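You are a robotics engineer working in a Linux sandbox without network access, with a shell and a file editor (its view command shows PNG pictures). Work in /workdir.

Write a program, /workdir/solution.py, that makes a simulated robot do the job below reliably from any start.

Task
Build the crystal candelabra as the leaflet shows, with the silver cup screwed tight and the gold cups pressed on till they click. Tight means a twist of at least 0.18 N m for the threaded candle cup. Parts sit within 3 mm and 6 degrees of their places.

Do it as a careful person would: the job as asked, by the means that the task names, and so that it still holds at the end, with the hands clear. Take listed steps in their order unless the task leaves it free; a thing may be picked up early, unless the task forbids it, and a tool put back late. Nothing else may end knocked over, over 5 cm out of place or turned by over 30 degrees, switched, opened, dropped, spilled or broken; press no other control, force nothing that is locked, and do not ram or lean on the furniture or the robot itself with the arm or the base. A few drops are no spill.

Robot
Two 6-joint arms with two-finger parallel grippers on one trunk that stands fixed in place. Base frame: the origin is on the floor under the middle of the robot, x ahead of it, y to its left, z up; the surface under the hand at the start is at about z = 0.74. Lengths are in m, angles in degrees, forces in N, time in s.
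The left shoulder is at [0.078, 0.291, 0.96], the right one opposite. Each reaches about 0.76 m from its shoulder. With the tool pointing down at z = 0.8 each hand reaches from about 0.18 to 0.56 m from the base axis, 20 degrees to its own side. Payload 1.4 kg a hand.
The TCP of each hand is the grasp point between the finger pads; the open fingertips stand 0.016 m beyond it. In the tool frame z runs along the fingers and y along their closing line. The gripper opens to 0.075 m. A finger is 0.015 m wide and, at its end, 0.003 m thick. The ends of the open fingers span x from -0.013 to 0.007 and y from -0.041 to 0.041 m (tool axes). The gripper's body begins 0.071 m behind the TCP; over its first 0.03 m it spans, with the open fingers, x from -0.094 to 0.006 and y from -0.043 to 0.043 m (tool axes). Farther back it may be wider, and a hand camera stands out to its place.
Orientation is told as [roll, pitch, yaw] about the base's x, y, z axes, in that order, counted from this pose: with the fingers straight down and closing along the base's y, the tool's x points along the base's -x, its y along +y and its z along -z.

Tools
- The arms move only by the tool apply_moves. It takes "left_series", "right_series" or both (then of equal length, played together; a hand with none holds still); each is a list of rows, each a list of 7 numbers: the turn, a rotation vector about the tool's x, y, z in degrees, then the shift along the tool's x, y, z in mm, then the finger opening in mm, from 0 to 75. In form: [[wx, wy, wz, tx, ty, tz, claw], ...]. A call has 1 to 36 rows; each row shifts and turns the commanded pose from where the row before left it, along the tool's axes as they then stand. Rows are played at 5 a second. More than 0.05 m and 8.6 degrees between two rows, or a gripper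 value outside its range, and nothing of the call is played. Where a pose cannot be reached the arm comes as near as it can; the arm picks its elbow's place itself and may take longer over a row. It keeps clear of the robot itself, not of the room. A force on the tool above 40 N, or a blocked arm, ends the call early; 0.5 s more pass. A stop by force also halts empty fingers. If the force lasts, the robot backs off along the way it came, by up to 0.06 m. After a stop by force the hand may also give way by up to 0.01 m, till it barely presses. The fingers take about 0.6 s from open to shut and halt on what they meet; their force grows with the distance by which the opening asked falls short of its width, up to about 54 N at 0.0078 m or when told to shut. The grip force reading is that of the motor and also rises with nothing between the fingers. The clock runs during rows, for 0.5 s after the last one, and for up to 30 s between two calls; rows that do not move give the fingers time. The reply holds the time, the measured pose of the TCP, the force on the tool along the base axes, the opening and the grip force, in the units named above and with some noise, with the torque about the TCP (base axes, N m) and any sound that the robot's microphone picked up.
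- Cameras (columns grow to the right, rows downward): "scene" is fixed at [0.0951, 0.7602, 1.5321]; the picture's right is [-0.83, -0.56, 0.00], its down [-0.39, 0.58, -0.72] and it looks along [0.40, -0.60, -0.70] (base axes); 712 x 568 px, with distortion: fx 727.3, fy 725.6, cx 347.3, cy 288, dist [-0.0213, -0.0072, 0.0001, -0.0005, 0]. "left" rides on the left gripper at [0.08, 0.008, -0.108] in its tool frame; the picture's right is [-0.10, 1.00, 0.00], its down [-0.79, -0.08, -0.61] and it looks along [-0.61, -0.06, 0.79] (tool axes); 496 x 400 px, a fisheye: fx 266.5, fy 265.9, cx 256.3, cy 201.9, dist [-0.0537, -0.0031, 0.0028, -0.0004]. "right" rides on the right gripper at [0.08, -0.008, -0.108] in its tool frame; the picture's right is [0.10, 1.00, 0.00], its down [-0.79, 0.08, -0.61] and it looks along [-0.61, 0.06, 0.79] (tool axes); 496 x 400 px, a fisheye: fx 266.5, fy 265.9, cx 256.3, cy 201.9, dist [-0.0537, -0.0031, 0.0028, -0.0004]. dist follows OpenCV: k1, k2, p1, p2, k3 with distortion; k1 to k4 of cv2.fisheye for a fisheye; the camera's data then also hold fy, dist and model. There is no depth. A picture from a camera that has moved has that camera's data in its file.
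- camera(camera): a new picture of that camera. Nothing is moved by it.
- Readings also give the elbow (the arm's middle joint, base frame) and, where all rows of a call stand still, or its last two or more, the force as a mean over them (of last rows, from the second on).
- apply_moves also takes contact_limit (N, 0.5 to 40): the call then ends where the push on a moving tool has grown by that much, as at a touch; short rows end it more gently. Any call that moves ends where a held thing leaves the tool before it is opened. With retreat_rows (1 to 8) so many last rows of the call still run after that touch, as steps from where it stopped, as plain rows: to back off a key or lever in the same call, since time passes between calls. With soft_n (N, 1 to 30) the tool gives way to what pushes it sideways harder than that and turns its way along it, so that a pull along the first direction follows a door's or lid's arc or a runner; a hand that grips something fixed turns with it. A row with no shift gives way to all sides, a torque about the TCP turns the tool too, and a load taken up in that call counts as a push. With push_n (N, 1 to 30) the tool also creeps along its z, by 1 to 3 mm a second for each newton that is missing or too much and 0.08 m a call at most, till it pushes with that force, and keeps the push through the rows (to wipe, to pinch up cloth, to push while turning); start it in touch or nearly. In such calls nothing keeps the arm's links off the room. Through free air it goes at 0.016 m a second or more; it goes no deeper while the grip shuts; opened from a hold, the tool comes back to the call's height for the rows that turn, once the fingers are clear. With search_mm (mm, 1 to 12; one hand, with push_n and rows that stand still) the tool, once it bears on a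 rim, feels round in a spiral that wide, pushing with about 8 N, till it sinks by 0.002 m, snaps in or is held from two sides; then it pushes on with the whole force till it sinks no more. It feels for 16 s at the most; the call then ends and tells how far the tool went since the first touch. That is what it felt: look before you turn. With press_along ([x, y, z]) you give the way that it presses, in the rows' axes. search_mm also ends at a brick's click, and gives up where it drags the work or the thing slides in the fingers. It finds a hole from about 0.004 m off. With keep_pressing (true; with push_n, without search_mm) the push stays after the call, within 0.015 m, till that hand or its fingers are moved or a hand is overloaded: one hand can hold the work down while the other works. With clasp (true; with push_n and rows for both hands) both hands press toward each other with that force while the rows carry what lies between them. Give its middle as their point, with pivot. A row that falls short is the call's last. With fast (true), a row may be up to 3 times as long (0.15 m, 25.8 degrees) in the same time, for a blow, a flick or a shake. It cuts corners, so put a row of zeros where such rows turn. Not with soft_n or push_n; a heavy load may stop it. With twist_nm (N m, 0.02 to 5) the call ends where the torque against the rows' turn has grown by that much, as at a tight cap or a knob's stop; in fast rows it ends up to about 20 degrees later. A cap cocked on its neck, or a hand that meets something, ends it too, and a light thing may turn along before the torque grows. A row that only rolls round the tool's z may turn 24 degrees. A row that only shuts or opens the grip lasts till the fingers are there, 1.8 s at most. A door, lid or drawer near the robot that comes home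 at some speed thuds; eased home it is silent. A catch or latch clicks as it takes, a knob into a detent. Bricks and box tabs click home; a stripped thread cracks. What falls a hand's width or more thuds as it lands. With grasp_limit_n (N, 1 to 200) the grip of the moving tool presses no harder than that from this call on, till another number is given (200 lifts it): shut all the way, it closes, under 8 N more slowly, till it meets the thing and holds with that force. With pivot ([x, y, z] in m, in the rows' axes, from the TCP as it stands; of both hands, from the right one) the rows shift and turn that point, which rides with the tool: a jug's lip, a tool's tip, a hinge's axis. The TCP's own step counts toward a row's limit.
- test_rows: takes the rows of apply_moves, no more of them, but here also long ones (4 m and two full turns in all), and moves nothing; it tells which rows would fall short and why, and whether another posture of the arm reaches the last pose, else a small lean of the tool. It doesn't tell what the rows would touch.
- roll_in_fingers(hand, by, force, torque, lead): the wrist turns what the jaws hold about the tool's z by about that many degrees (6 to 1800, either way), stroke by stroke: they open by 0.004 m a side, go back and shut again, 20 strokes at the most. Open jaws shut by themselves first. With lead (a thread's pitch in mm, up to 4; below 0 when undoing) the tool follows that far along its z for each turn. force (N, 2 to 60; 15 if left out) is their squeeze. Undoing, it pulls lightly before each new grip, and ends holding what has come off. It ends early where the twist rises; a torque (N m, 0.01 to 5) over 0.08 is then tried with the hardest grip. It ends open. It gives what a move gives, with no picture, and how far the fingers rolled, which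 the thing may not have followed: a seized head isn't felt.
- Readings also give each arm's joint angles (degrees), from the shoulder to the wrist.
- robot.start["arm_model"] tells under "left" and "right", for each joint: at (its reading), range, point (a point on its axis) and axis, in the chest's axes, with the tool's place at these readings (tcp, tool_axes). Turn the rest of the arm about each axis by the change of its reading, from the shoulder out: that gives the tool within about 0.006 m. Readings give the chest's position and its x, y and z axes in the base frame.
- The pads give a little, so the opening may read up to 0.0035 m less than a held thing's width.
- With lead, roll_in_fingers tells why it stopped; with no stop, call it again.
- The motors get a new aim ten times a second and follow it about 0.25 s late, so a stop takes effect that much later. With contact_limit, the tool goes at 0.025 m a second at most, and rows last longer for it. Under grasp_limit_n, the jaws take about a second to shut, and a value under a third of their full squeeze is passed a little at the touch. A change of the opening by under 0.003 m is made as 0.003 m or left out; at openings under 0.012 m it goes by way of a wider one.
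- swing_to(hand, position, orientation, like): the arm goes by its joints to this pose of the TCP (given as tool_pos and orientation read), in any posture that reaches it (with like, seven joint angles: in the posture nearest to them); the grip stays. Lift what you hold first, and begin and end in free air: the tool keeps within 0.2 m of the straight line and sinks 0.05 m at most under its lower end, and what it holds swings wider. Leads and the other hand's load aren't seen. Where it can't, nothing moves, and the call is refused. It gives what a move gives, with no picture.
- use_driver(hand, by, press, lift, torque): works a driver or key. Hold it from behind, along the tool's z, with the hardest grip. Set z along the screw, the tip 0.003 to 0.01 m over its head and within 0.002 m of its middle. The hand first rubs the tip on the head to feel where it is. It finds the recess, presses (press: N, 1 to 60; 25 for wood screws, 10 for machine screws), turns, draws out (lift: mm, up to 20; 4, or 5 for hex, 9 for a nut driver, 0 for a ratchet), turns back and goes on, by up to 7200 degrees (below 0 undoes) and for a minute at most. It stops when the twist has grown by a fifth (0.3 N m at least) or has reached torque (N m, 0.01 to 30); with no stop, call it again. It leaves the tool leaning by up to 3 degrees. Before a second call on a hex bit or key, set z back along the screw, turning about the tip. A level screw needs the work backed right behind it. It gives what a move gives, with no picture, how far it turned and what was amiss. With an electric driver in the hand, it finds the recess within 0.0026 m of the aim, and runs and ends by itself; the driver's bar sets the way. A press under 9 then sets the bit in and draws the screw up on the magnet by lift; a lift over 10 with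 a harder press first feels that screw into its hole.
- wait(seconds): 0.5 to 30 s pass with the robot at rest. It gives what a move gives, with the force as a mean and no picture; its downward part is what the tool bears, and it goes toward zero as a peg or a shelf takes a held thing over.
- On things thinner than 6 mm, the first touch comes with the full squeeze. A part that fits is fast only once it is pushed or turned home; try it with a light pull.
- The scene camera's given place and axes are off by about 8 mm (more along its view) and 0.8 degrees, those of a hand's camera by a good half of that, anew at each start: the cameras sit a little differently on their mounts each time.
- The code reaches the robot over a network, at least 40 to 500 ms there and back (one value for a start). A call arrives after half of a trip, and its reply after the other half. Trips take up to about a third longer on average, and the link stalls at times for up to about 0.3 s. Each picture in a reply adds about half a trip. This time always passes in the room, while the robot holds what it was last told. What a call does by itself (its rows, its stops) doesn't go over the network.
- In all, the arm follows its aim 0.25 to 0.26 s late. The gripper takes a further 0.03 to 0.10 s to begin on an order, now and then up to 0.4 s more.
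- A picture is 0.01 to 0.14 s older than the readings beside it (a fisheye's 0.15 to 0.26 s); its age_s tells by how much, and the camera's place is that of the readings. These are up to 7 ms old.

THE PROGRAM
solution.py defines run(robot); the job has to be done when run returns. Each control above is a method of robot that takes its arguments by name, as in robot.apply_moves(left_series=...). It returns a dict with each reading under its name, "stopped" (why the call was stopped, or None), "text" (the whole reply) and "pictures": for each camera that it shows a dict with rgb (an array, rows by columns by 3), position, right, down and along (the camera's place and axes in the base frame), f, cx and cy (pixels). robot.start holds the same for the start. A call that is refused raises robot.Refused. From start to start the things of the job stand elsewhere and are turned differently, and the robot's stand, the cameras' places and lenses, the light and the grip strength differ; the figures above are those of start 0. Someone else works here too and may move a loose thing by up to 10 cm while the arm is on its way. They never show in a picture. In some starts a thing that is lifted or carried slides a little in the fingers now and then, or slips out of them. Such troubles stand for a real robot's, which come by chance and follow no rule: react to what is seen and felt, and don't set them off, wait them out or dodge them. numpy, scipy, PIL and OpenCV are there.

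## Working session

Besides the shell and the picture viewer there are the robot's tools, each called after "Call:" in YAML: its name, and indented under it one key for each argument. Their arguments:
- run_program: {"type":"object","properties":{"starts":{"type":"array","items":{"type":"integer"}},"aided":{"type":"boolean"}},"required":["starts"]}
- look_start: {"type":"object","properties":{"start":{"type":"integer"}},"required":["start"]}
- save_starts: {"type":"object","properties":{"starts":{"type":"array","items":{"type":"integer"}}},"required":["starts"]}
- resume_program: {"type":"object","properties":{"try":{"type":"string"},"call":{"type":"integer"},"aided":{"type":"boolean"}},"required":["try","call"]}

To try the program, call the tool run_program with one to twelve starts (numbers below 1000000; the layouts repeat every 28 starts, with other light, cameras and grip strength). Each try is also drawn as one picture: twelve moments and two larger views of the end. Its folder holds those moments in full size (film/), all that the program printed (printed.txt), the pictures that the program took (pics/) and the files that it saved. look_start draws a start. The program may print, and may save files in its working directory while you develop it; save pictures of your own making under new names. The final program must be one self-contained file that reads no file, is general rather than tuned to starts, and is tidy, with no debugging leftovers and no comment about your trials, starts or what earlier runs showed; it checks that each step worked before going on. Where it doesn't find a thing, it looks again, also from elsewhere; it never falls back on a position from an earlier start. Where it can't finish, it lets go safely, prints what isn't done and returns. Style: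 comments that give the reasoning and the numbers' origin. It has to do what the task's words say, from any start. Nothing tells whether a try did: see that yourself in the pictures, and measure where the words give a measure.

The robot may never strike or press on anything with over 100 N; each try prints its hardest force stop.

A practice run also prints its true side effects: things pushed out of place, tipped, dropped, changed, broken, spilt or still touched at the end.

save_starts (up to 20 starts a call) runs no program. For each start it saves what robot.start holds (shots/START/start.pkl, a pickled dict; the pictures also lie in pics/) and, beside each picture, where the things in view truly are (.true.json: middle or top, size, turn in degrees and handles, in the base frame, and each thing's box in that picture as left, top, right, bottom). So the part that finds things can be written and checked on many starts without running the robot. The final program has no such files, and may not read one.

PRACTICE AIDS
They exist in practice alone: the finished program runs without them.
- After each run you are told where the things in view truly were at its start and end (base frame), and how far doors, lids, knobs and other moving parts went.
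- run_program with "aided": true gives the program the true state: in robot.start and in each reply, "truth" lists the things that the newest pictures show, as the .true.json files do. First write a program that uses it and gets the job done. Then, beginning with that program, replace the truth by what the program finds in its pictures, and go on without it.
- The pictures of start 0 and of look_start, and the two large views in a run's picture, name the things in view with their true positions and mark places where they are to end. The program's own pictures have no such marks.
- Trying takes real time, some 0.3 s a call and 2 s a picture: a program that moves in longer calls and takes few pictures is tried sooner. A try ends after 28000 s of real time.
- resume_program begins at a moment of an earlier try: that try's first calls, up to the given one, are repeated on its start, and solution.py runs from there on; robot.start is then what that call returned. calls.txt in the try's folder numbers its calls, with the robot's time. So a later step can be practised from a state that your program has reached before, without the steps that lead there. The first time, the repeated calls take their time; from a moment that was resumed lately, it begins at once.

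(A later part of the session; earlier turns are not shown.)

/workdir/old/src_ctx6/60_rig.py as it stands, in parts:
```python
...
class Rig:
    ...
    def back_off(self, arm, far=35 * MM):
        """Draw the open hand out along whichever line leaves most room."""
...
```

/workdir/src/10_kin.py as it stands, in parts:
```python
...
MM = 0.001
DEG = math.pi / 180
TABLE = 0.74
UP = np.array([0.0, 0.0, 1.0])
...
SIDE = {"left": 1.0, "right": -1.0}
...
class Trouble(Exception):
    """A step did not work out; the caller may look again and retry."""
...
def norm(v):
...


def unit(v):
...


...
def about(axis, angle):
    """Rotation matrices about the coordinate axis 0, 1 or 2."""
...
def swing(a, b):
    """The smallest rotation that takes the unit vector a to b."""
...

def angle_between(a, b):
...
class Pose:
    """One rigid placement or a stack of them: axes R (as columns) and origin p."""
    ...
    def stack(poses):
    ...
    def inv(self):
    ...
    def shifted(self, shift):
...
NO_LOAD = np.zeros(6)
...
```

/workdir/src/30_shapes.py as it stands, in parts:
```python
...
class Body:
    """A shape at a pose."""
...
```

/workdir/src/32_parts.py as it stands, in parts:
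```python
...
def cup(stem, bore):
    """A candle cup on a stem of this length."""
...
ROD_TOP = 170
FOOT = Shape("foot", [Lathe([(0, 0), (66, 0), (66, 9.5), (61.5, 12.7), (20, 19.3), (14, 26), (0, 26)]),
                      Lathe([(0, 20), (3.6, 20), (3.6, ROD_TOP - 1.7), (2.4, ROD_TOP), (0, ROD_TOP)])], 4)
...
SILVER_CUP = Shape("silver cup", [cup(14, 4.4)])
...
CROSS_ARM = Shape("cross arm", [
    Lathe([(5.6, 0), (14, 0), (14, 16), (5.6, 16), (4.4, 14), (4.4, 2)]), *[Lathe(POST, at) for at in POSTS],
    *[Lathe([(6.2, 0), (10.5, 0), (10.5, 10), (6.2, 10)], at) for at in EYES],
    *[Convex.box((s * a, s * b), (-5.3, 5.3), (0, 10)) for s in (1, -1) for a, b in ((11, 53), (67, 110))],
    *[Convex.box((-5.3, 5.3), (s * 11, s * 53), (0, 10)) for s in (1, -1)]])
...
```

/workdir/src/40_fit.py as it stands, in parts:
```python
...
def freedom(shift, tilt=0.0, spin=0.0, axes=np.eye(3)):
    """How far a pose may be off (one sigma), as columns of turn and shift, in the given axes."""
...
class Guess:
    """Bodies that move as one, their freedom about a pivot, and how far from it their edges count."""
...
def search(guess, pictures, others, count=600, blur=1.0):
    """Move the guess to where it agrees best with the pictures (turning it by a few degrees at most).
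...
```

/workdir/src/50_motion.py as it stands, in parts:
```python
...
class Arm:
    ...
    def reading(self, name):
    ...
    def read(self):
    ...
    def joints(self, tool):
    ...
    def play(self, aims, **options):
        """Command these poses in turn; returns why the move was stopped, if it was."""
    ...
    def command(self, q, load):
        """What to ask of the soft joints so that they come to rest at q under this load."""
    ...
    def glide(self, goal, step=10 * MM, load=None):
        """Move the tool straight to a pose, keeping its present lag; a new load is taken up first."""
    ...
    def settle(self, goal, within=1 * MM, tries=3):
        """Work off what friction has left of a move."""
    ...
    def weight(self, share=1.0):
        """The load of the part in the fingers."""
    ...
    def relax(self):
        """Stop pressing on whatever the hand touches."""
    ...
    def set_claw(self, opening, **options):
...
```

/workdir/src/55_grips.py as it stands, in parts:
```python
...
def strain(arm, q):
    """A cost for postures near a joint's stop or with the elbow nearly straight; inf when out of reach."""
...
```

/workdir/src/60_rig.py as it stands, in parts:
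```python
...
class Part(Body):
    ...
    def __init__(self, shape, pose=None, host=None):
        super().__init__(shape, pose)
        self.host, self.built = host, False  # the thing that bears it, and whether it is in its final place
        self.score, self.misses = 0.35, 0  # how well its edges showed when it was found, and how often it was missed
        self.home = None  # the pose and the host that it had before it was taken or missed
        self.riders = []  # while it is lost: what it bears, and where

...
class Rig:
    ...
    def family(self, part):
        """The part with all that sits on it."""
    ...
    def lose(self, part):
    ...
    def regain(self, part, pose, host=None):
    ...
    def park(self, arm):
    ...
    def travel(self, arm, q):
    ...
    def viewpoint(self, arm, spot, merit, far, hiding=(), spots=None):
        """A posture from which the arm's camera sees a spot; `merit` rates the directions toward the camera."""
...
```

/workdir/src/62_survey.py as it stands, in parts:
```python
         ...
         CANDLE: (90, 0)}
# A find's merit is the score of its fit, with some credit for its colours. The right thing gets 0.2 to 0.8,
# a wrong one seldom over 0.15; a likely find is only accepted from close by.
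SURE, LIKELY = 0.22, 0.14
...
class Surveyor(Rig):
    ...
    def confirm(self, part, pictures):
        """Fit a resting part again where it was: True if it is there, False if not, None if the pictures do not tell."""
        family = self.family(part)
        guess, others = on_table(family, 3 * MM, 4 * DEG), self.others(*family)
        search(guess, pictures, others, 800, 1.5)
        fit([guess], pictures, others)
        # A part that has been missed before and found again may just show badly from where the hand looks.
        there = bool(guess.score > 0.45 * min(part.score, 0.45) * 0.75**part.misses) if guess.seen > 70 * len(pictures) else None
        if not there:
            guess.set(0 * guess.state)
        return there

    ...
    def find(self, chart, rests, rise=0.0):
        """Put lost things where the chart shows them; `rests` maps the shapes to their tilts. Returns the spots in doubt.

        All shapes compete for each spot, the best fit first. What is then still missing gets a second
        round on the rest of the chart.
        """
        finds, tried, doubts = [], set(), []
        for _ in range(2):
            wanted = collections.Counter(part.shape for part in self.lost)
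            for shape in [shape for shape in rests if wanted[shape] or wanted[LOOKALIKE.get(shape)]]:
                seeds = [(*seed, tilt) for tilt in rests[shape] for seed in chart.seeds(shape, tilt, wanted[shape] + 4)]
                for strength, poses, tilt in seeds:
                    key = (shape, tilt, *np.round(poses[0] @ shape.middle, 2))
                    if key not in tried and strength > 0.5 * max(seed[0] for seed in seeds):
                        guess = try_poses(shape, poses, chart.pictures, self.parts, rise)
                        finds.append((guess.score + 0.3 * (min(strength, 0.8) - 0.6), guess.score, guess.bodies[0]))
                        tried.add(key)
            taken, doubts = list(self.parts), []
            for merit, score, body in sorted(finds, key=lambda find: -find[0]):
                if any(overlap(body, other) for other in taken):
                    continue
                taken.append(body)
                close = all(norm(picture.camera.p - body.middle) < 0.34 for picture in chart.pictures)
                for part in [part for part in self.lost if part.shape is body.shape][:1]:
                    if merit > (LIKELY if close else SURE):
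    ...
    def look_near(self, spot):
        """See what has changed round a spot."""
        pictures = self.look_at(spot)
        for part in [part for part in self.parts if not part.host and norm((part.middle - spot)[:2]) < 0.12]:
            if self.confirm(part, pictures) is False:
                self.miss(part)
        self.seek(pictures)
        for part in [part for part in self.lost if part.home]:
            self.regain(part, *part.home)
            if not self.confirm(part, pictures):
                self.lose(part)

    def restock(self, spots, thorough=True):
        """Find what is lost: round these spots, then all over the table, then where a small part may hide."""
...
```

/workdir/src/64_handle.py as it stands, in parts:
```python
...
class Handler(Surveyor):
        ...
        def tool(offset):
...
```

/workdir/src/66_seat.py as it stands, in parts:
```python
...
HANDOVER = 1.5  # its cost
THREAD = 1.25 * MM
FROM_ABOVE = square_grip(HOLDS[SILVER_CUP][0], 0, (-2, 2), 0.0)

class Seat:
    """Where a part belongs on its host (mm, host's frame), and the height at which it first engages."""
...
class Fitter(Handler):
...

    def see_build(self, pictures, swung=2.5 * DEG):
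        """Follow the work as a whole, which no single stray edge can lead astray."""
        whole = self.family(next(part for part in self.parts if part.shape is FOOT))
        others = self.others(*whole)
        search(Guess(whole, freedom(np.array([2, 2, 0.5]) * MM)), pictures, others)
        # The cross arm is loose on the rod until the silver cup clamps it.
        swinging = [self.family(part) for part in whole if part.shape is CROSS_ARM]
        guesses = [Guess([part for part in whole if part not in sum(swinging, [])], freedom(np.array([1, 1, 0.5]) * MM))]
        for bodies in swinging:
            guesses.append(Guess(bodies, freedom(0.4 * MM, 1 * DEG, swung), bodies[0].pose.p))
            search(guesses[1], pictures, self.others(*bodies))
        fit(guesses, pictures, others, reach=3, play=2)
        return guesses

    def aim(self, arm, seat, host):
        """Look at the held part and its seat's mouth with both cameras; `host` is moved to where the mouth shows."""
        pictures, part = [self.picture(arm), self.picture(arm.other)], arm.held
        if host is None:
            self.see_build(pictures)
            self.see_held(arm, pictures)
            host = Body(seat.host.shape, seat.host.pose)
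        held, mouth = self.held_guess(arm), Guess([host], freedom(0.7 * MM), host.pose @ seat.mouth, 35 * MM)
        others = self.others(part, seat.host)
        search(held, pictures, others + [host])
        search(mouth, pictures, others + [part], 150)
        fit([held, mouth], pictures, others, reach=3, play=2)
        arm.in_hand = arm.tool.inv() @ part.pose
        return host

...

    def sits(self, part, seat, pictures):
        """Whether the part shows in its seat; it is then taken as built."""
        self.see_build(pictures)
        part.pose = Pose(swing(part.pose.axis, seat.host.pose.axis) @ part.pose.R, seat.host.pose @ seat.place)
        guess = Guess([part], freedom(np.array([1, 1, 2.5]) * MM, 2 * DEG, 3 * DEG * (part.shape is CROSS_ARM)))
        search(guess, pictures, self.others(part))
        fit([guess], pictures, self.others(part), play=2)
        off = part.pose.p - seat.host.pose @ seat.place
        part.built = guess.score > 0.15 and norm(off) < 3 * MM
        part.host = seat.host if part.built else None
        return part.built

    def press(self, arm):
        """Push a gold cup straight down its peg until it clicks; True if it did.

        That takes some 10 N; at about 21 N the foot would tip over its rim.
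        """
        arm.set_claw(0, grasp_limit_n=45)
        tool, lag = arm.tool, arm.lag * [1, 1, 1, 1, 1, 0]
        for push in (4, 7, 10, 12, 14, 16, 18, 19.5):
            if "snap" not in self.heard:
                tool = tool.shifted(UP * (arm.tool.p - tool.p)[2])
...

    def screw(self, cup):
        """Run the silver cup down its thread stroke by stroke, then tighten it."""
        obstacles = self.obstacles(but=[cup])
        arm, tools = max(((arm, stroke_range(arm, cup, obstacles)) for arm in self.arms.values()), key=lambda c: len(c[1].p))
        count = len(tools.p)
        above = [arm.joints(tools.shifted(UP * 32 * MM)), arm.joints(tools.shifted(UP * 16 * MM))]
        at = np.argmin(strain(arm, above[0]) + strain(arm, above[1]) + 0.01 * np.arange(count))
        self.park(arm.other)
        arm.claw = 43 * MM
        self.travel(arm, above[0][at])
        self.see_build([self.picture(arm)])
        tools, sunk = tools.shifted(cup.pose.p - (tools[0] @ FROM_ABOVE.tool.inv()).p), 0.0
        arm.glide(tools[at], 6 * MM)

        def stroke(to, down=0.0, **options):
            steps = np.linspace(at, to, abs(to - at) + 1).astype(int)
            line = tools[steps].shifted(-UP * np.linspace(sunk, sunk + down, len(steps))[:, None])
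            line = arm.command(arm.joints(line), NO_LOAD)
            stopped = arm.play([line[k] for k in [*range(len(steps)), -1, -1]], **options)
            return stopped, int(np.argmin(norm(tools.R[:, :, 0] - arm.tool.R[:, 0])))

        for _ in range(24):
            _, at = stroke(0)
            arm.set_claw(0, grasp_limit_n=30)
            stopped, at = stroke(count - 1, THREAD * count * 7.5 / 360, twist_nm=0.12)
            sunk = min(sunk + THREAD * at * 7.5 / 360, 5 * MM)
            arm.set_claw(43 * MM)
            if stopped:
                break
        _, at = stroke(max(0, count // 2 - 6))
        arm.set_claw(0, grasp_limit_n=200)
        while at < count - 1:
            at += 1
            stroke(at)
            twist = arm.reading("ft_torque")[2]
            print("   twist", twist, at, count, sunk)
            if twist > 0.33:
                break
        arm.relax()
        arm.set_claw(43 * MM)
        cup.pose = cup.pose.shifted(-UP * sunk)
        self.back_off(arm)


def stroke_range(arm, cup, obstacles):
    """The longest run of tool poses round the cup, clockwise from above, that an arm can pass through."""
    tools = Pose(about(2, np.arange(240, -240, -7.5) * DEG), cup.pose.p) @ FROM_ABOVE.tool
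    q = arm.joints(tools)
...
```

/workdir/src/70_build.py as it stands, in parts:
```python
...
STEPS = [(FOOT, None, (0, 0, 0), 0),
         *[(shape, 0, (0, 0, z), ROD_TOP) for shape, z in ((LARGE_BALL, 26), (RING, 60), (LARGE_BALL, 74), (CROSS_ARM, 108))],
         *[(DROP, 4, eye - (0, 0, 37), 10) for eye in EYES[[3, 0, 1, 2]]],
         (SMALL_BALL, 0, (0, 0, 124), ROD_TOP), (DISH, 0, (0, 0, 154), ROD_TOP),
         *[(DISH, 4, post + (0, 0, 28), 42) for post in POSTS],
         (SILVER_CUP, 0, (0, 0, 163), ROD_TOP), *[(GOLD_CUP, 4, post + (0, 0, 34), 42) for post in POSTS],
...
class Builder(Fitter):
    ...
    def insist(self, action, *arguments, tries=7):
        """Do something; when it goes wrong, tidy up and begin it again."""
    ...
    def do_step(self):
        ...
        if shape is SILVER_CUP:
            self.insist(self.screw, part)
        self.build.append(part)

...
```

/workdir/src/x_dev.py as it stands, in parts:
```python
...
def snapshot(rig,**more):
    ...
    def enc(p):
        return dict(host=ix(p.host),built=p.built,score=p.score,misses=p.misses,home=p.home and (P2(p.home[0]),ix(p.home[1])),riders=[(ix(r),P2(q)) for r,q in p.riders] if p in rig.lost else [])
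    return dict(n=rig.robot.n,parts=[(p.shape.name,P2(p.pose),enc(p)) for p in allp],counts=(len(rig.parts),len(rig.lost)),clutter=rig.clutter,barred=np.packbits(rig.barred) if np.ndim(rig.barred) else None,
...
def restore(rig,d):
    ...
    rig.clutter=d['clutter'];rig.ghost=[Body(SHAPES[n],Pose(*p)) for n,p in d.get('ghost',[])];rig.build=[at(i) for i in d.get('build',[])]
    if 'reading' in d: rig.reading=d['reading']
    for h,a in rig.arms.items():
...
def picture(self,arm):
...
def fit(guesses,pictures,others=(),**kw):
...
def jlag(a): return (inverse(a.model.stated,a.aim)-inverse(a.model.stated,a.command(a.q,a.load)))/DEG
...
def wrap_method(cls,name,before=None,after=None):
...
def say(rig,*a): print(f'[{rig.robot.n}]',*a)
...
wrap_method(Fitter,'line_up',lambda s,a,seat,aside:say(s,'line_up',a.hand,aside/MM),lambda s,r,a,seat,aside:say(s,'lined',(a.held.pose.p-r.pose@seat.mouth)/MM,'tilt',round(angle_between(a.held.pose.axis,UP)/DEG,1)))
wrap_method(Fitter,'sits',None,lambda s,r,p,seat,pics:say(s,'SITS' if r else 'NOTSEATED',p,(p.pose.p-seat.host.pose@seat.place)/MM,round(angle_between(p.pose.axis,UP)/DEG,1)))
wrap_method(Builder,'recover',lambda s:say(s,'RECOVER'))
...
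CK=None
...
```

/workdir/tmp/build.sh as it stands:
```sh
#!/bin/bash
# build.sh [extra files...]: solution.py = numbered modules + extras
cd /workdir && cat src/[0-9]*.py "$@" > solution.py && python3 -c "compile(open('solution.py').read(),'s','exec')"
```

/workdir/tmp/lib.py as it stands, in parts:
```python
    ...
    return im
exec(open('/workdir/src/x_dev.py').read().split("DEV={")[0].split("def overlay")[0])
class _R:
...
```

View /workdir/tmp/a.png

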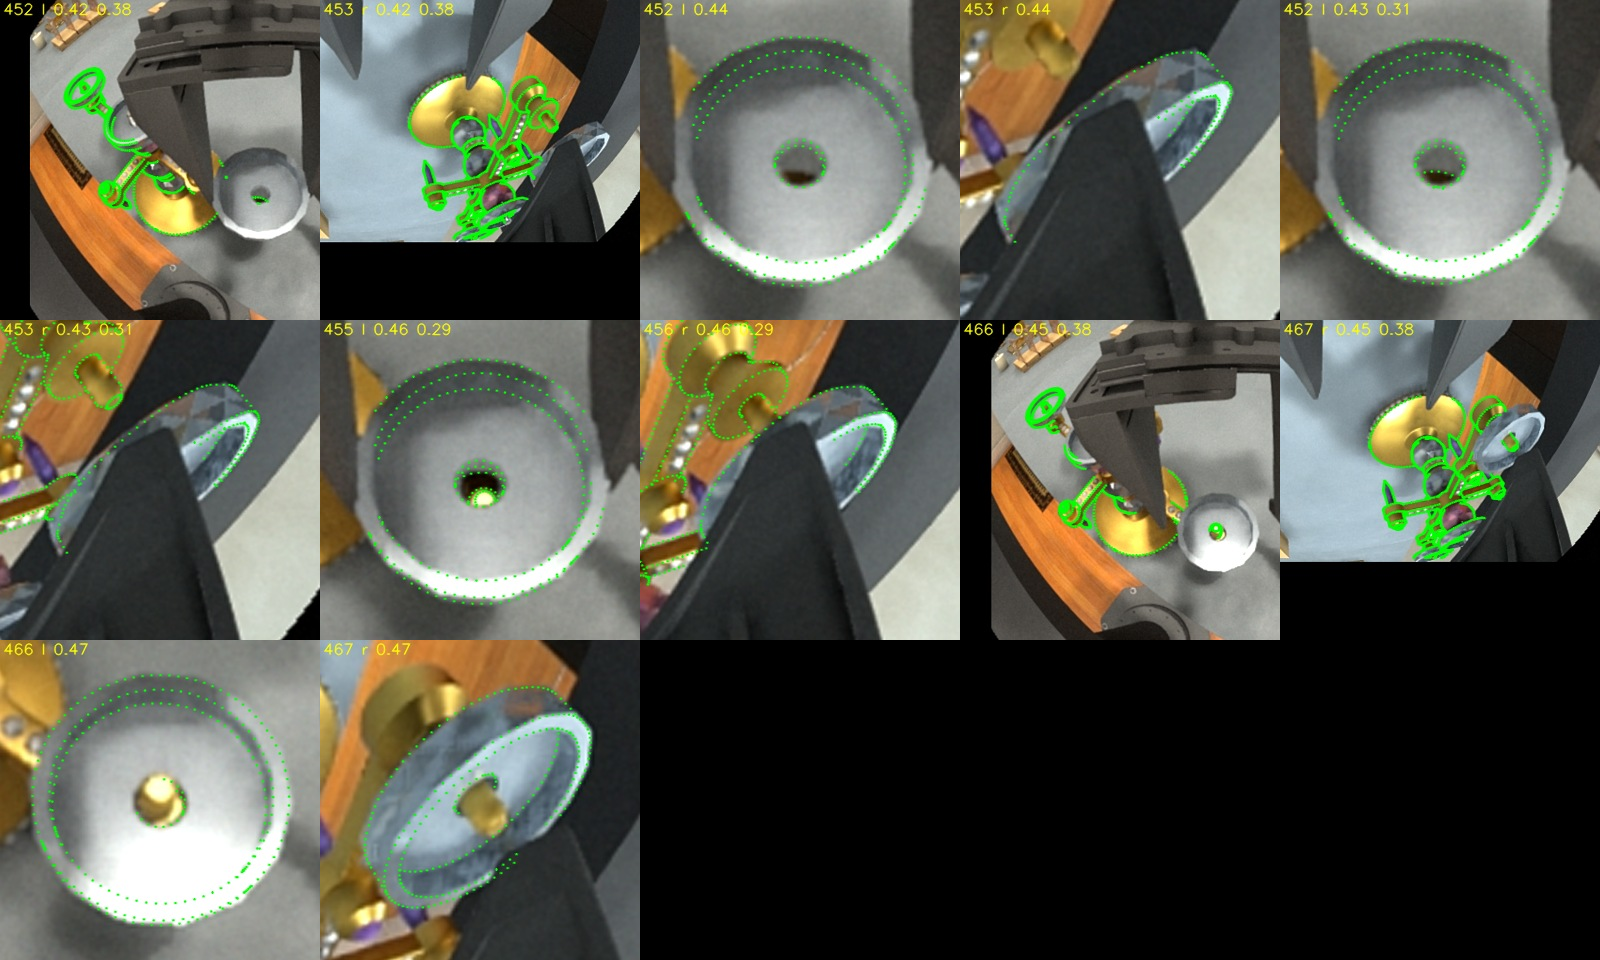

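```bash
cd /workdir; python3 - <<'E'
p='src/60_rig.py';s=open(p).read()
s=s.replace('''        self.host, self.built = host, False  # the thing that bears it, and whether it is in its final place
''','''        self.host, self.built = host, False  # the thing that bears it, and whether it is in its final place
        self.place = None  # where that is on the host
''')
open(p,'w').write(s)

p='src/62_survey.py';s=open(p).read()
s=s.replace('''        there = bool(guess.score > 0.45 * min(part.score, 0.45) * 0.75**part.misses) if guess.seen > 70 * len(pictures) else None
''','''        least = max(0.45 * min(part.score, 0.45) * 0.75**part.misses, 0.11)
        there = bool(guess.score > least) if guess.seen > 70 * len(pictures) else None
''')
s=s.replace('''                        finds.append((guess.score + 0.3 * (min(strength, 0.8) - 0.6), guess.score, guess.bodies[0]))
''','''                        merit = guess.score * min(guess.seen / 300, 1) + 0.3 * (min(strength, 0.8) - 0.6)
                        finds.append((merit, guess.score, guess.bodies[0]))
''')
s=s.replace('''            self.regain(part, *part.home)
            if not self.confirm(part, pictures):
                self.lose(part)
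''','''            last = part.pose
            self.regain(part, *part.home)
            if not (there := self.confirm(part, pictures)):
                self.lose(part)
                part.pose, part.home = last, part.home if there is None else None
''')
s=s.replace('''        for part in [part for part in self.lost if part.home]:''','''        for part in [part for part in self.lost if part.home and norm((part.home[0].p - spot)[:2]) < 0.15]:''')
s=s.replace('''# A find's merit is the score of its fit, with some credit for its colours. The right thing gets 0.2 to 0.8,
# a wrong one seldom over 0.15; a likely find is only accepted from close by.''','''# A find's merit is the score of its fit (less if under 300 pixels of edge show), with some credit for its colours.
# The right thing gets 0.2 to 0.8, a wrong one seldom over 0.15; a likely find is only accepted from close by.''')
open(p,'w').write(s)

p='src/66_seat.py';s=open(p).read()
a=s.index('    def see_build(');b=s.index('    def aim(')
s=s[:a]+'''    def see_build(self, pictures, swung=2.5 * DEG):
        """Follow the work as a whole, which no single stray edge can lead astray."""
        whole = self.family(next(part for part in self.parts if part.shape is FOOT))
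        # Its heights are known better than a picture tells them, so each look begins from a level stack.
        for part in whole:
            place = part.host.pose @ part.place if part.host else np.r_[part.pose.p[:2], TABLE]
            part.pose = Pose(swing(part.pose.axis, UP) @ part.pose.R, place)
        others = self.others(*whole)
        search(Guess(whole, freedom(np.array([2, 2, 1]) * MM)), pictures, others)
        # The cross arm is loose on the rod until the silver cup clamps it.
        swinging = [self.family(part) for part in whole if part.shape is CROSS_ARM]
        guesses = [Guess([part for part in whole if part not in sum(swinging, [])], freedom(1 * MM))]
        for bodies in swinging:
            guesses.append(Guess(bodies, freedom(0.6 * MM, 0.7 * DEG, swung), bodies[0].pose.p))
            search(guesses[1], pictures, self.others(*bodies), int(600 * swung / (2.5 * DEG)))
        fit(guesses, pictures, others, reach=3, play=2)
        return guesses

'''+s[b:]
a=s.index('    def sits(');b=s.index('    def press(')
s=s[:a]+'''    def locate(self, part, seat, pictures):
        """Fit a part near its seat; returns the score, and the offset from the seat as the same pictures show that."""
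        part.host = None
        self.see_build(pictures)
        part.pose = Pose(swing(part.pose.axis, seat.host.pose.axis) @ part.pose.R, seat.host.pose @ seat.place)
        guess = Guess([part], freedom(np.array([1, 1, 2.5]) * MM, 2 * DEG, 3 * DEG * (part.shape is CROSS_ARM)))
        search(guess, pictures, self.others(part))
        host = Body(seat.host.shape, seat.host.pose)
        around = Guess([host], freedom(0.7 * MM), host.pose @ seat.place, 45 * MM)
        fit([guess, around], pictures, self.others(part, seat.host), play=2)
        return guess.score * min(guess.seen / 100, 1), part.pose.p - host.pose @ seat.place

    def sits(self, part, seat, pictures):
        """Whether the part shows in its seat, in these pictures or from two new sides; it is then taken as built.

        The cameras tell its place to 2 mm or so, and a part that has got that near slides home by its own weight.
        """
        for again in (False, True):
            score, off = self.locate(part, seat, self.view_build(part.middle) if again else pictures)
            if score > 0.15 and norm(off) < 4 * MM:
                part.built, part.host, part.place = True, seat.host, seat.place
                return True
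        return False

    def view_build(self, spot):
        """A picture of a spot on the work by each hand, from its own side."""
        for arm in self.arms.values():
            wish = unit(np.array([-0.3, SIDE[arm.hand], 0.7]))
            self.travel(arm, self.viewpoint(arm, spot, lambda out: 6 * out @ wish, (0.16, 0.3)))
        return [self.picture(arm) for arm in self.arms.values()]

'''+s[b:]
a=s.index('    def screw(');b=s.index('def stroke_range')
s=s[:a]+'''    def screw(self, cup):
        """Run the silver cup down its thread stroke by stroke, then tighten it."""
        obstacles = self.obstacles(but=[cup])
        arm, tools = max(((arm, stroke_range(arm, cup, obstacles)) for arm in self.arms.values()), key=lambda c: len(c[1].p))
        if (count := len(tools.p)) < 5:
            raise Trouble("no hand has room to turn the silver cup")
        above = arm.joints(tools[:, None].shifted(UP * np.array([[32], [16]]) * MM))
        at = np.argmin(strain(arm, above).sum(1) + 0.01 * np.arange(count))
        self.park(arm.other)
        arm.claw = 43 * MM
        self.travel(arm, above[at, 0])
        self.see_build([self.picture(arm)])
        tools = tools.shifted(cup.pose.p - (tools[0] @ FROM_ABOVE.tool.inv()).p)
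        arm.glide(tools[at], 6 * MM)
        arm.settle(tools[at], 1.2 * MM)

        def turn_to(index, gripping=False, **options):
            """Turn the hand about the cup, and follow its thread down if gripping it; returns why that was stopped."""
            nonlocal at, tools
            steps = np.linspace(at, index, abs(index - at) + 1).astype(int)
            sinking = np.minimum((steps - at) * gripping * THREAD * NOTCH / (2 * math.pi), cup.place[2] - SCREWED[2])
            line = arm.command(arm.joints(tools[steps].shifted(-UP * sinking[:, None])), NO_LOAD)
            stopped = arm.play([line[k] for k in [*range(len(steps)), -1, -1]], **options)
            at = int(np.argmin(norm(tools.R[:, :, 0] - arm.tool.R[:, 0]))) if stopped else index
            sunk = UP * sinking[np.argmin(np.abs(steps - at))]
            tools, cup.place, cup.pose = tools.shifted(-sunk), cup.place - sunk, cup.pose.shifted(-sunk)
            return stopped

        def regrip(index, force):
            arm.relax()
            arm.set_claw(43 * MM)
            turn_to(index)
            arm.set_claw(0, grasp_limit_n=force)
            if abs(arm.gap - FROM_ABOVE.width) > 5 * MM:
                raise Trouble(f"the fingers shut to {arm.gap / MM:.1f} mm on the silver cup")

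        # It takes about 3.3 turns. Where the twist rises, it is tried notch by notch with the hardest grip.
        for _ in range(math.ceil(7 * 2 * math.pi / NOTCH / (count - 1))):
            regrip(0, 30)
            if turn_to(count - 1, True, twist_nm=0.12):
                regrip(max(0, count // 2 - 6), 200)
                while at < count - 1 and not turn_to(at + 1, True):
                    print("   twist", arm.reading("ft_torque")[2], at, count, cup.place[2], jlag(arm)[5])
                    if arm.reading("ft_torque")[2] > TIGHT:
                        arm.relax()
                        arm.set_claw(43 * MM)
                        return self.back_off(arm)
        raise Trouble("the silver cup does not get tight")

    def tighten(self, cup):
        """Screw the silver cup on, and see that it has come down onto the dish."""
        self.screw(cup)
        pictures = self.view_build(cup.middle)
        self.see_build(pictures, 12 * DEG)  # the cross arm may have turned along at the last
        seat = Seat(SILVER_CUP, cup.host, SCREWED / MM, ROD_TOP)
        score, off = self.locate(cup, seat, pictures)
        print("   screwed", score, off / MM)
        cup.host, cup.place = seat.host, seat.place + UP * np.clip(off[2], 0, 4 * MM) * (off[2] > 2.5 * MM)
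        if off[2] > 2.5 * MM:
            raise Trouble("the silver cup is tight before it is down")


'''+s[b:]
s=s.replace('''THREAD = 1.25 * MM
''','''THREAD, NOTCH = 1.25 * MM, 7.5 * DEG  # the rod's pitch, and the steps in which the silver cup is turned
SCREWED = UP * 158 * MM  # where it bears on the dish
# The twist (N m) at which it is left: 0.18 is asked for, up to 0.1 of the reading is the wrist's own friction,
# and at 0.5 the foot would turn on the table.
TIGHT = 0.36
''')
s=s.replace("tools = Pose(about(2, np.arange(240, -240, -7.5) * DEG), cup.pose.p) @ FROM_ABOVE.tool","tools = Pose(about(2, np.arange(32, -32, -1) * NOTCH), cup.pose.p) @ FROM_ABOVE.tool")
open(p,'w').write(s)

p='src/70_build.py';s=open(p).read()
s=s.replace('''        for _ in range(2):
            if parts := [part for part in self.parts if part.shape is shape and not part.built]:
                return parts
            self.restock([part.middle for part in self.lost if part.pose and part.shape is shape])
        raise Trouble(f"no {shape.name} is to be found")
''','''        for looked in (False, True):
            if parts := [part for part in self.parts if part.shape is shape and not part.built]:
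                return parts
            if not looked:
                self.restock([part.middle for part in self.lost if part.pose and part.shape is shape])
        raise Trouble(f"no {shape.name} is to be found")
''')
s=s.replace("self.insist(self.screw, part)","self.insist(self.tighten, part)")
open(p,'w').write(s)

p='src/x_dev.py';s=open(p).read()
s=s.replace("built=p.built,","built=p.built,place=p.place,")
s=s.replace("    if 'reading' in d:","""    for k,p in enumerate(rig.build):
        if k and p.place is None: p.place=np.array(STEPS[k][2])*MM
    if 'reading' in d:""")
s=s.replace("wrap_method(Fitter,'sits',None,lambda s,r,p,seat,pics:say(s,'SITS' if r else 'NOTSEATED',p,(p.pose.p-seat.host.pose@seat.place)/MM,round(angle_between(p.pose.axis,UP)/DEG,1)))",
"wrap_method(Fitter,'locate',None,lambda s,r,p,seat,pics:say(s,'locate',p,round(r[0],2),r[1]/MM,round(angle_between(p.pose.axis,UP)/DEG,1)))\nwrap_method(Fitter,'sits',None,lambda s,r,p,seat,pics:r or say(s,'NOTSEATED',p))")
s=s.replace("CK=None","CK=open('/workdir/tmp/CK').read().strip()")
open(p,'w').write(s)
E
echo /workdir/runs/036_start0/ck_12.pkl > tmp/CK; tmp/build.sh src/x_dev.py
```

```text
(no output)
```

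Call:
resume_program:
  try: "036_start0"
  call: 441

```text
start 0: the program ran to its end; ended at 1357 s after 263 calls; force stops 0; side effects: none; picture: runs/037_start0/film.png
truly, at the start (base frame, m): candelabra foot middle [0.593, 0.098, 0.825], turned 177.0 degrees; large crystal ball middle [0.558, 0.48, 0.757], turned 179.0 degrees; spacer ring middle [0.503, -0.009, 0.747], turned 154.0 degrees; large crystal ball middle [0.494, -0.072, 0.757], turned -54.0 degrees; cross arm middle [0.375, 0.275, 0.761], turned -90.0 degrees; small crystal ball middle [0.494, 0.473, 0.755], turned 12.0 degrees; drip dish middle [0.405, -0.082, 0.746], turned 130.0 degrees; drip dish middle [0.264, -0.048, 0.746], turned -59.0 degrees; drip dish middle [0.314, -0.134, 0.746], turned -173.0 degrees; taper candle middle [0.579, -0.202, 0.798], turned -92.0 degrees; taper candle middle [0.577, -0.263, 0.798], turned -92.0 degrees; taper candle middle [0.574, -0.325, 0.798], turned -92.0 degrees; crystal drop middle [0.505, 0.294, 0.746], turned -125.0 degrees; crystal drop middle [0.456, 0.045, 0.746], turned 74.0 degrees; crystal drop middle [0.727, 0.462, 0.746], turned -122.0 degrees; crystal drop middle [0.627, 0.453, 0.746], turned 91.0 degrees
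truly, at the end (base frame, m): candelabra foot middle [0.315, 0.065, 0.825], turned 134.0 degrees; large crystal ball middle [0.315, 0.065, 0.783], turned 119.0 degrees; spacer ring middle [0.315, 0.064, 0.807], turned 176.0 degrees; large crystal ball middle [0.315, 0.065, 0.831], turned -55.0 degrees; cross arm middle [0.315, 0.065, 0.869], turned -89.0 degrees; small crystal ball middle [0.315, 0.065, 0.879], turned -49.0 degrees; drip dish middle [0.316, 0.065, 0.9], turned 167.0 degrees; drip dish middle [0.317, -0.054, 0.882], turned -109.0 degrees; drip dish middle [0.313, 0.185, 0.882], turned -165.0 degrees; taper candle middle [0.316, -0.055, 0.947], turned -61.0 degrees; taper candle middle [0.313, 0.185, 0.947], turned -29.0 degrees; taper candle middle [0.316, 0.065, 0.971], turned -30.0 degrees; crystal drop middle [0.375, 0.066, 0.841], turned 155.0 degrees; crystal drop middle [0.255, 0.065, 0.841], turned 145.0 degrees; crystal drop middle [0.316, 0.006, 0.841], turned 76.0 degrees; threaded candle cup middle [0.315, 0.065, 0.919], turned -147.0 degrees
0 d=[ 0.2  -0.31 -0.3 ] r=[-0.06 -0.16  0.02]
   fit@[664, 665] candle s=0.41 n=599 d=[0.01 0.45 0.75] r=[-1.97  0.56  0.02]
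   fit@[664, 665] candle s=0.60 n=588 d=[1.54 3.9  0.48] r=[-4.    2.23  0.09]; gold cup s=0.52 n=594 d=[ 0.02 -0.41  0.06] r=[0. 0. 0.]
   fit@[667, 668] candle s=0.52 n=594 d=[ 0.37 -0.18 -0.55] r=[-0.71 -0.28 -0.07]; gold cup s=0.52 n=475 d=[-0.68  0.82  0.58] r=[0. 0. 0.]
[670] lined [-0.04 -0.31  3.56] tilt 0.6
[671] lower 6.6 short 1.4 lag [-0.05  0.19  1.99] z 172.3
[672] lower 6.4 short -0.2 lag [-0.58  0.61  2.25] z 165.7
[673] lower 12.8 short 1.1 lag [0.16 0.05 1.09] z 154.0
   fit@[676, 677] foot s=0.40 n=1719 d=[ 0.39 -0.83  0.72] r=[0. 0. 0.]; cross arm s=0.47 n=2424 d=[-0.2  -0.19  0.01] r=[ 0.09 -0.24  0.19]
   fit@[676, 677] candle s=0.46 n=657 d=[-0.47  0.47 -2.18] r=[0.04 0.6  0.  ]; gold cup s=0.47 n=545 d=[ 0.02  0.24 -0.1 ] r=[0. 0. 0.]
[677] locate candle 0.46 [-1.04  0.27 -2.08] 0.4
== checkpoint 18 at call 677 t=1303.0
##### 18 candle
[677] TAKE candle at [ 0.58 -0.21] right cost 0.1 pitch 42 z66 spot [-2.  1.] lean 42 lift 0.0
   fit@[679] candle s=0.50 n=239 d=[-0.83  0.86  0.  ] r=[0. 0. 0.]
   fit@[681] candle s=0.48 n=318 d=[-2.11 -0.02  0.  ] r=[0. 0. 0.]
[684] closed True 20.1 lag [-0.27  0.5  -0.26]
   fit@[686] candle s=0.49 n=324 d=[0.84 0.14 0.35] r=[-0.42  1.08  0.  ]
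[688] line_up right [0. 0. 0.]
   fit@[689, 690] foot s=0.45 n=1786 d=[ 0.39 -0.11 -0.01] r=[0. 0. 0.]; cross arm s=0.42 n=3152 d=[ 0.06  0.34 -0.22] r=[ 0.17 -0.36 -0.11]
   fit@[689, 690] candle s=0.38 n=542 d=[0.55 0.54 0.36] r=[-0.21  0.37 -0.  ]
   fit@[689, 690] candle s=0.59 n=535 d=[2.95 2.53 1.12] r=[-0.26  0.28 -0.03]; gold cup s=0.49 n=549 d=[-0.21  0.09 -0.54] r=[0. 0. 0.]
   fit@[692, 693] candle s=0.57 n=530 d=[ 0.1  -0.34 -0.3 ] r=[-0.25  0.02 -0.05]; gold cup s=0.49 n=478 d=[0.03 0.38 0.05] r=[0. 0. 0.]
[695] lined [-0.21 -0.2   3.27] tilt 0.2
[696] lower 6.3 short -0.9 lag [0.24 0.12 0.88] z 171.7
[697] lower 4.1 short 0.6 lag [0.15 0.01 0.2 ] z 168.3
[698] lower 13.6 short 0.1 lag [-0.05 -0.42  0.06] z 154.8
   fit@[701, 702] foot s=0.42 n=1805 d=[ 0.11 -0.01  0.08] r=[0. 0. 0.]; cross arm s=0.41 n=3121 d=[-0.07  0.35 -0.14] r=[ 0.11 -0.22 -0.08]
   fit@[701, 702] candle s=0.55 n=562 d=[-0.45  0.22 -1.36] r=[ 0.23 -0.14  0.  ]; gold cup s=0.41 n=476 d=[-0.09  0.33 -0.43] r=[0. 0. 0.]
[702] locate candle 0.55 [-0.23  0.11 -0.93] 0.5
== checkpoint 19 at call 702 t=1347.3
ALL DONE
END step 19 calls 704 t 1356.8 cpu 73
```

```bash
cd /workdir/runs/037_start0; grep -v "fit@" printed.txt | cut -c1-170 | head -120
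```

```text
##### 12 drip dish
[441] TAKE drip dish at [ 0.27 -0.05] left cost 3.4 pitch -12 z8 spot [ 3.  11.5] lean 12 lift 0.0
[450] closed True 51.7 lag [ 0.78  0.53 -1.  ]
[454] line_up left [0. 0. 0.]
[460] lined [0.09 0.06 4.22] tilt 0.4
[461] lower 7.2 short 2.2 lag [ 0.81  0.31 -2.02] z 149.2
[462] lower 7.2 short 0.7 lag [ 0.4  -0.17 -2.7 ] z 142.7
[463] lower 5.7 short 0.4 lag [ 0.52  0.27 -3.1 ] z 137.4
[467] locate drip dish 0.58 [0.24 0.14 0.34] 0.4
== checkpoint 13 at call 467 t=857.3
##### 13 silver cup
[467] TAKE silver cup at [ 0.44 -0.29] right cost 0.2 pitch -102 z31 spot [0. 6.] lean 12 lift 0.0
[474] closed True 28.2 lag [ 0.22 -0.04 -0.24]
[476] HANDOVER
[484] closed True 27.9 lag [ 0.41  1.53 -3.03]
[492] line_up left [0. 0. 0.]
[498] lined [-0.2  -0.54  4.08] tilt 0.2
[499] lower 7.1 short 0.3 lag [ 0.72 -0.21 -1.14] z 167.0
[500] lower 2.8 short -0.3 lag [ 0.89 -0.23 -0.84] z 163.9
[504] locate silver cup 0.49 [-0.65 -0.33 -0.24] 0.2
   [528] apply_moves: stopped in row 25 (left hand): the torque grew by the amount asked; the commanded pose is now the measured one
   twist 0.17 11 32 0.15917187500000005 1.7426284431410766
   twist 0.25 12 32 0.15914583333333338 2.4583266314516328
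   twist 0.17 13 32 0.1591197916666667 2.2230109050545517
   twist 0.04 14 32 0.15909375000000003 1.3065234165402397
   twist 0.28 15 32 0.15906770833333336 2.848113826547192
   twist 0.4 16 32 0.1590416666666667 3.3332999455553143
[543] locate silver cup 0.52 [-0.11  0.03  1.33] 0.4
   screwed 0.5243590467696073 [-0.11  0.03  1.33]
== checkpoint 14 at call 543 t=1064.5
##### 14 gold cup
[543] TAKE gold cup at [ 0.34 -0.28] right cost 2.1 pitch 54 z25 spot [1.  9.5] lean 36 lift 0.0
[553] closed True 27.2 lag [-1.12 -0.18  0.22]
[558] line_up right [0. 0. 0.]
[567] lined [-1.41 -1.31 -0.52] tilt 0.4
[568] lower 2.5 short 1.3 lag [-1.25 -0.49 -0.92] z 147.3
[569] lower 4.8 short 2.2 lag [-2.05 -0.98 -3.12] z 144.7
[570] lower 2.7 short -0.2 lag [-1.9  -1.47 -2.91] z 141.8
   [576] apply_moves: heard: snap
[581] locate gold cup 0.42 [ 0.19  0.78 -0.97] 0.8
== checkpoint 15 at call 581 t=1136.2
##### 15 gold cup
[581] TAKE gold cup at [ 0.58 -0.04] right cost 0.4 pitch 138 z25 spot [1.  9.5] lean 48 lift 0.0
[588] closed True 28.2 lag [-0.82  0.17 -1.08]
[590] HANDOVER
[597] closed True 27.2 lag [-1.6  1.3  0.6]
[605] line_up left [0. 0. 0.]
[611] lined [0.33 0.03 3.46] tilt 0.2
[612] lower 6.5 short 0.2 lag [ 0.9  -0.33  0.  ] z 146.1
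[613] lower 3.7 short -0.2 lag [ 0.75 -0.16  0.15] z 142.3
   [618] apply_moves: heard: snap
[623] locate gold cup 0.47 [ 0.22  0.03 -1.5 ] 0.9
== checkpoint 16 at call 623 t=1213.7
##### 16 candle
[623] TAKE candle at [ 0.57 -0.33] right cost 0.1 pitch 42 z66 spot [-2.  1.] lean 42 lift 0.0
[630] closed True 20.1 lag [ 0.06 -0.17 -0.12]
[635] line_up right [0. 0. 0.]
[644] lined [0.4  0.88 3.23] tilt 0.2
[645] lower 6.2 short -0.7 lag [0.58 0.84 0.7 ] z 195.0
[646] lower 4.3 short -0.4 lag [1.19 0.24 1.06] z 190.3
[647] lower 12.6 short 0.3 lag [0.22 0.04 0.75] z 177.9
[651] locate candle 0.51 [ 0.4   0.04 -0.98] 0.2
== checkpoint 17 at call 651 t=1259.5
##### 17 candle
[651] TAKE candle at [ 0.58 -0.27] right cost 0.1 pitch 42 z66 spot [-2.  1.] lean 42 lift 0.0
[658] closed True 20.1 lag [ 0.29  0.71 -0.03]
[663] line_up right [0. 0. 0.]
[670] lined [-0.04 -0.31  3.56] tilt 0.6
[671] lower 6.6 short 1.4 lag [-0.05  0.19  1.99] z 172.3
[672] lower 6.4 short -0.2 lag [-0.58  0.61  2.25] z 165.7
[673] lower 12.8 short 1.1 lag [0.16 0.05 1.09] z 154.0
[677] locate candle 0.46 [-1.04  0.27 -2.08] 0.4
== checkpoint 18 at call 677 t=1303.0
##### 18 candle
[677] TAKE candle at [ 0.58 -0.21] right cost 0.1 pitch 42 z66 spot [-2.  1.] lean 42 lift 0.0
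[684] closed True 20.1 lag [-0.27  0.5  -0.26]
[688] line_up right [0. 0. 0.]
[695] lined [-0.21 -0.2   3.27] tilt 0.2
[696] lower 6.3 short -0.9 lag [0.24 0.12 0.88] z 171.7
[697] lower 4.1 short 0.6 lag [0.15 0.01 0.2 ] z 168.3
[698] lower 13.6 short 0.1 lag [-0.05 -0.42  0.06] z 154.8
[702] locate candle 0.55 [-0.23  0.11 -0.93] 0.5
== checkpoint 19 at call 702 t=1347.3
ALL DONE
END step 19 calls 704 t 1356.8 cpu 73
```

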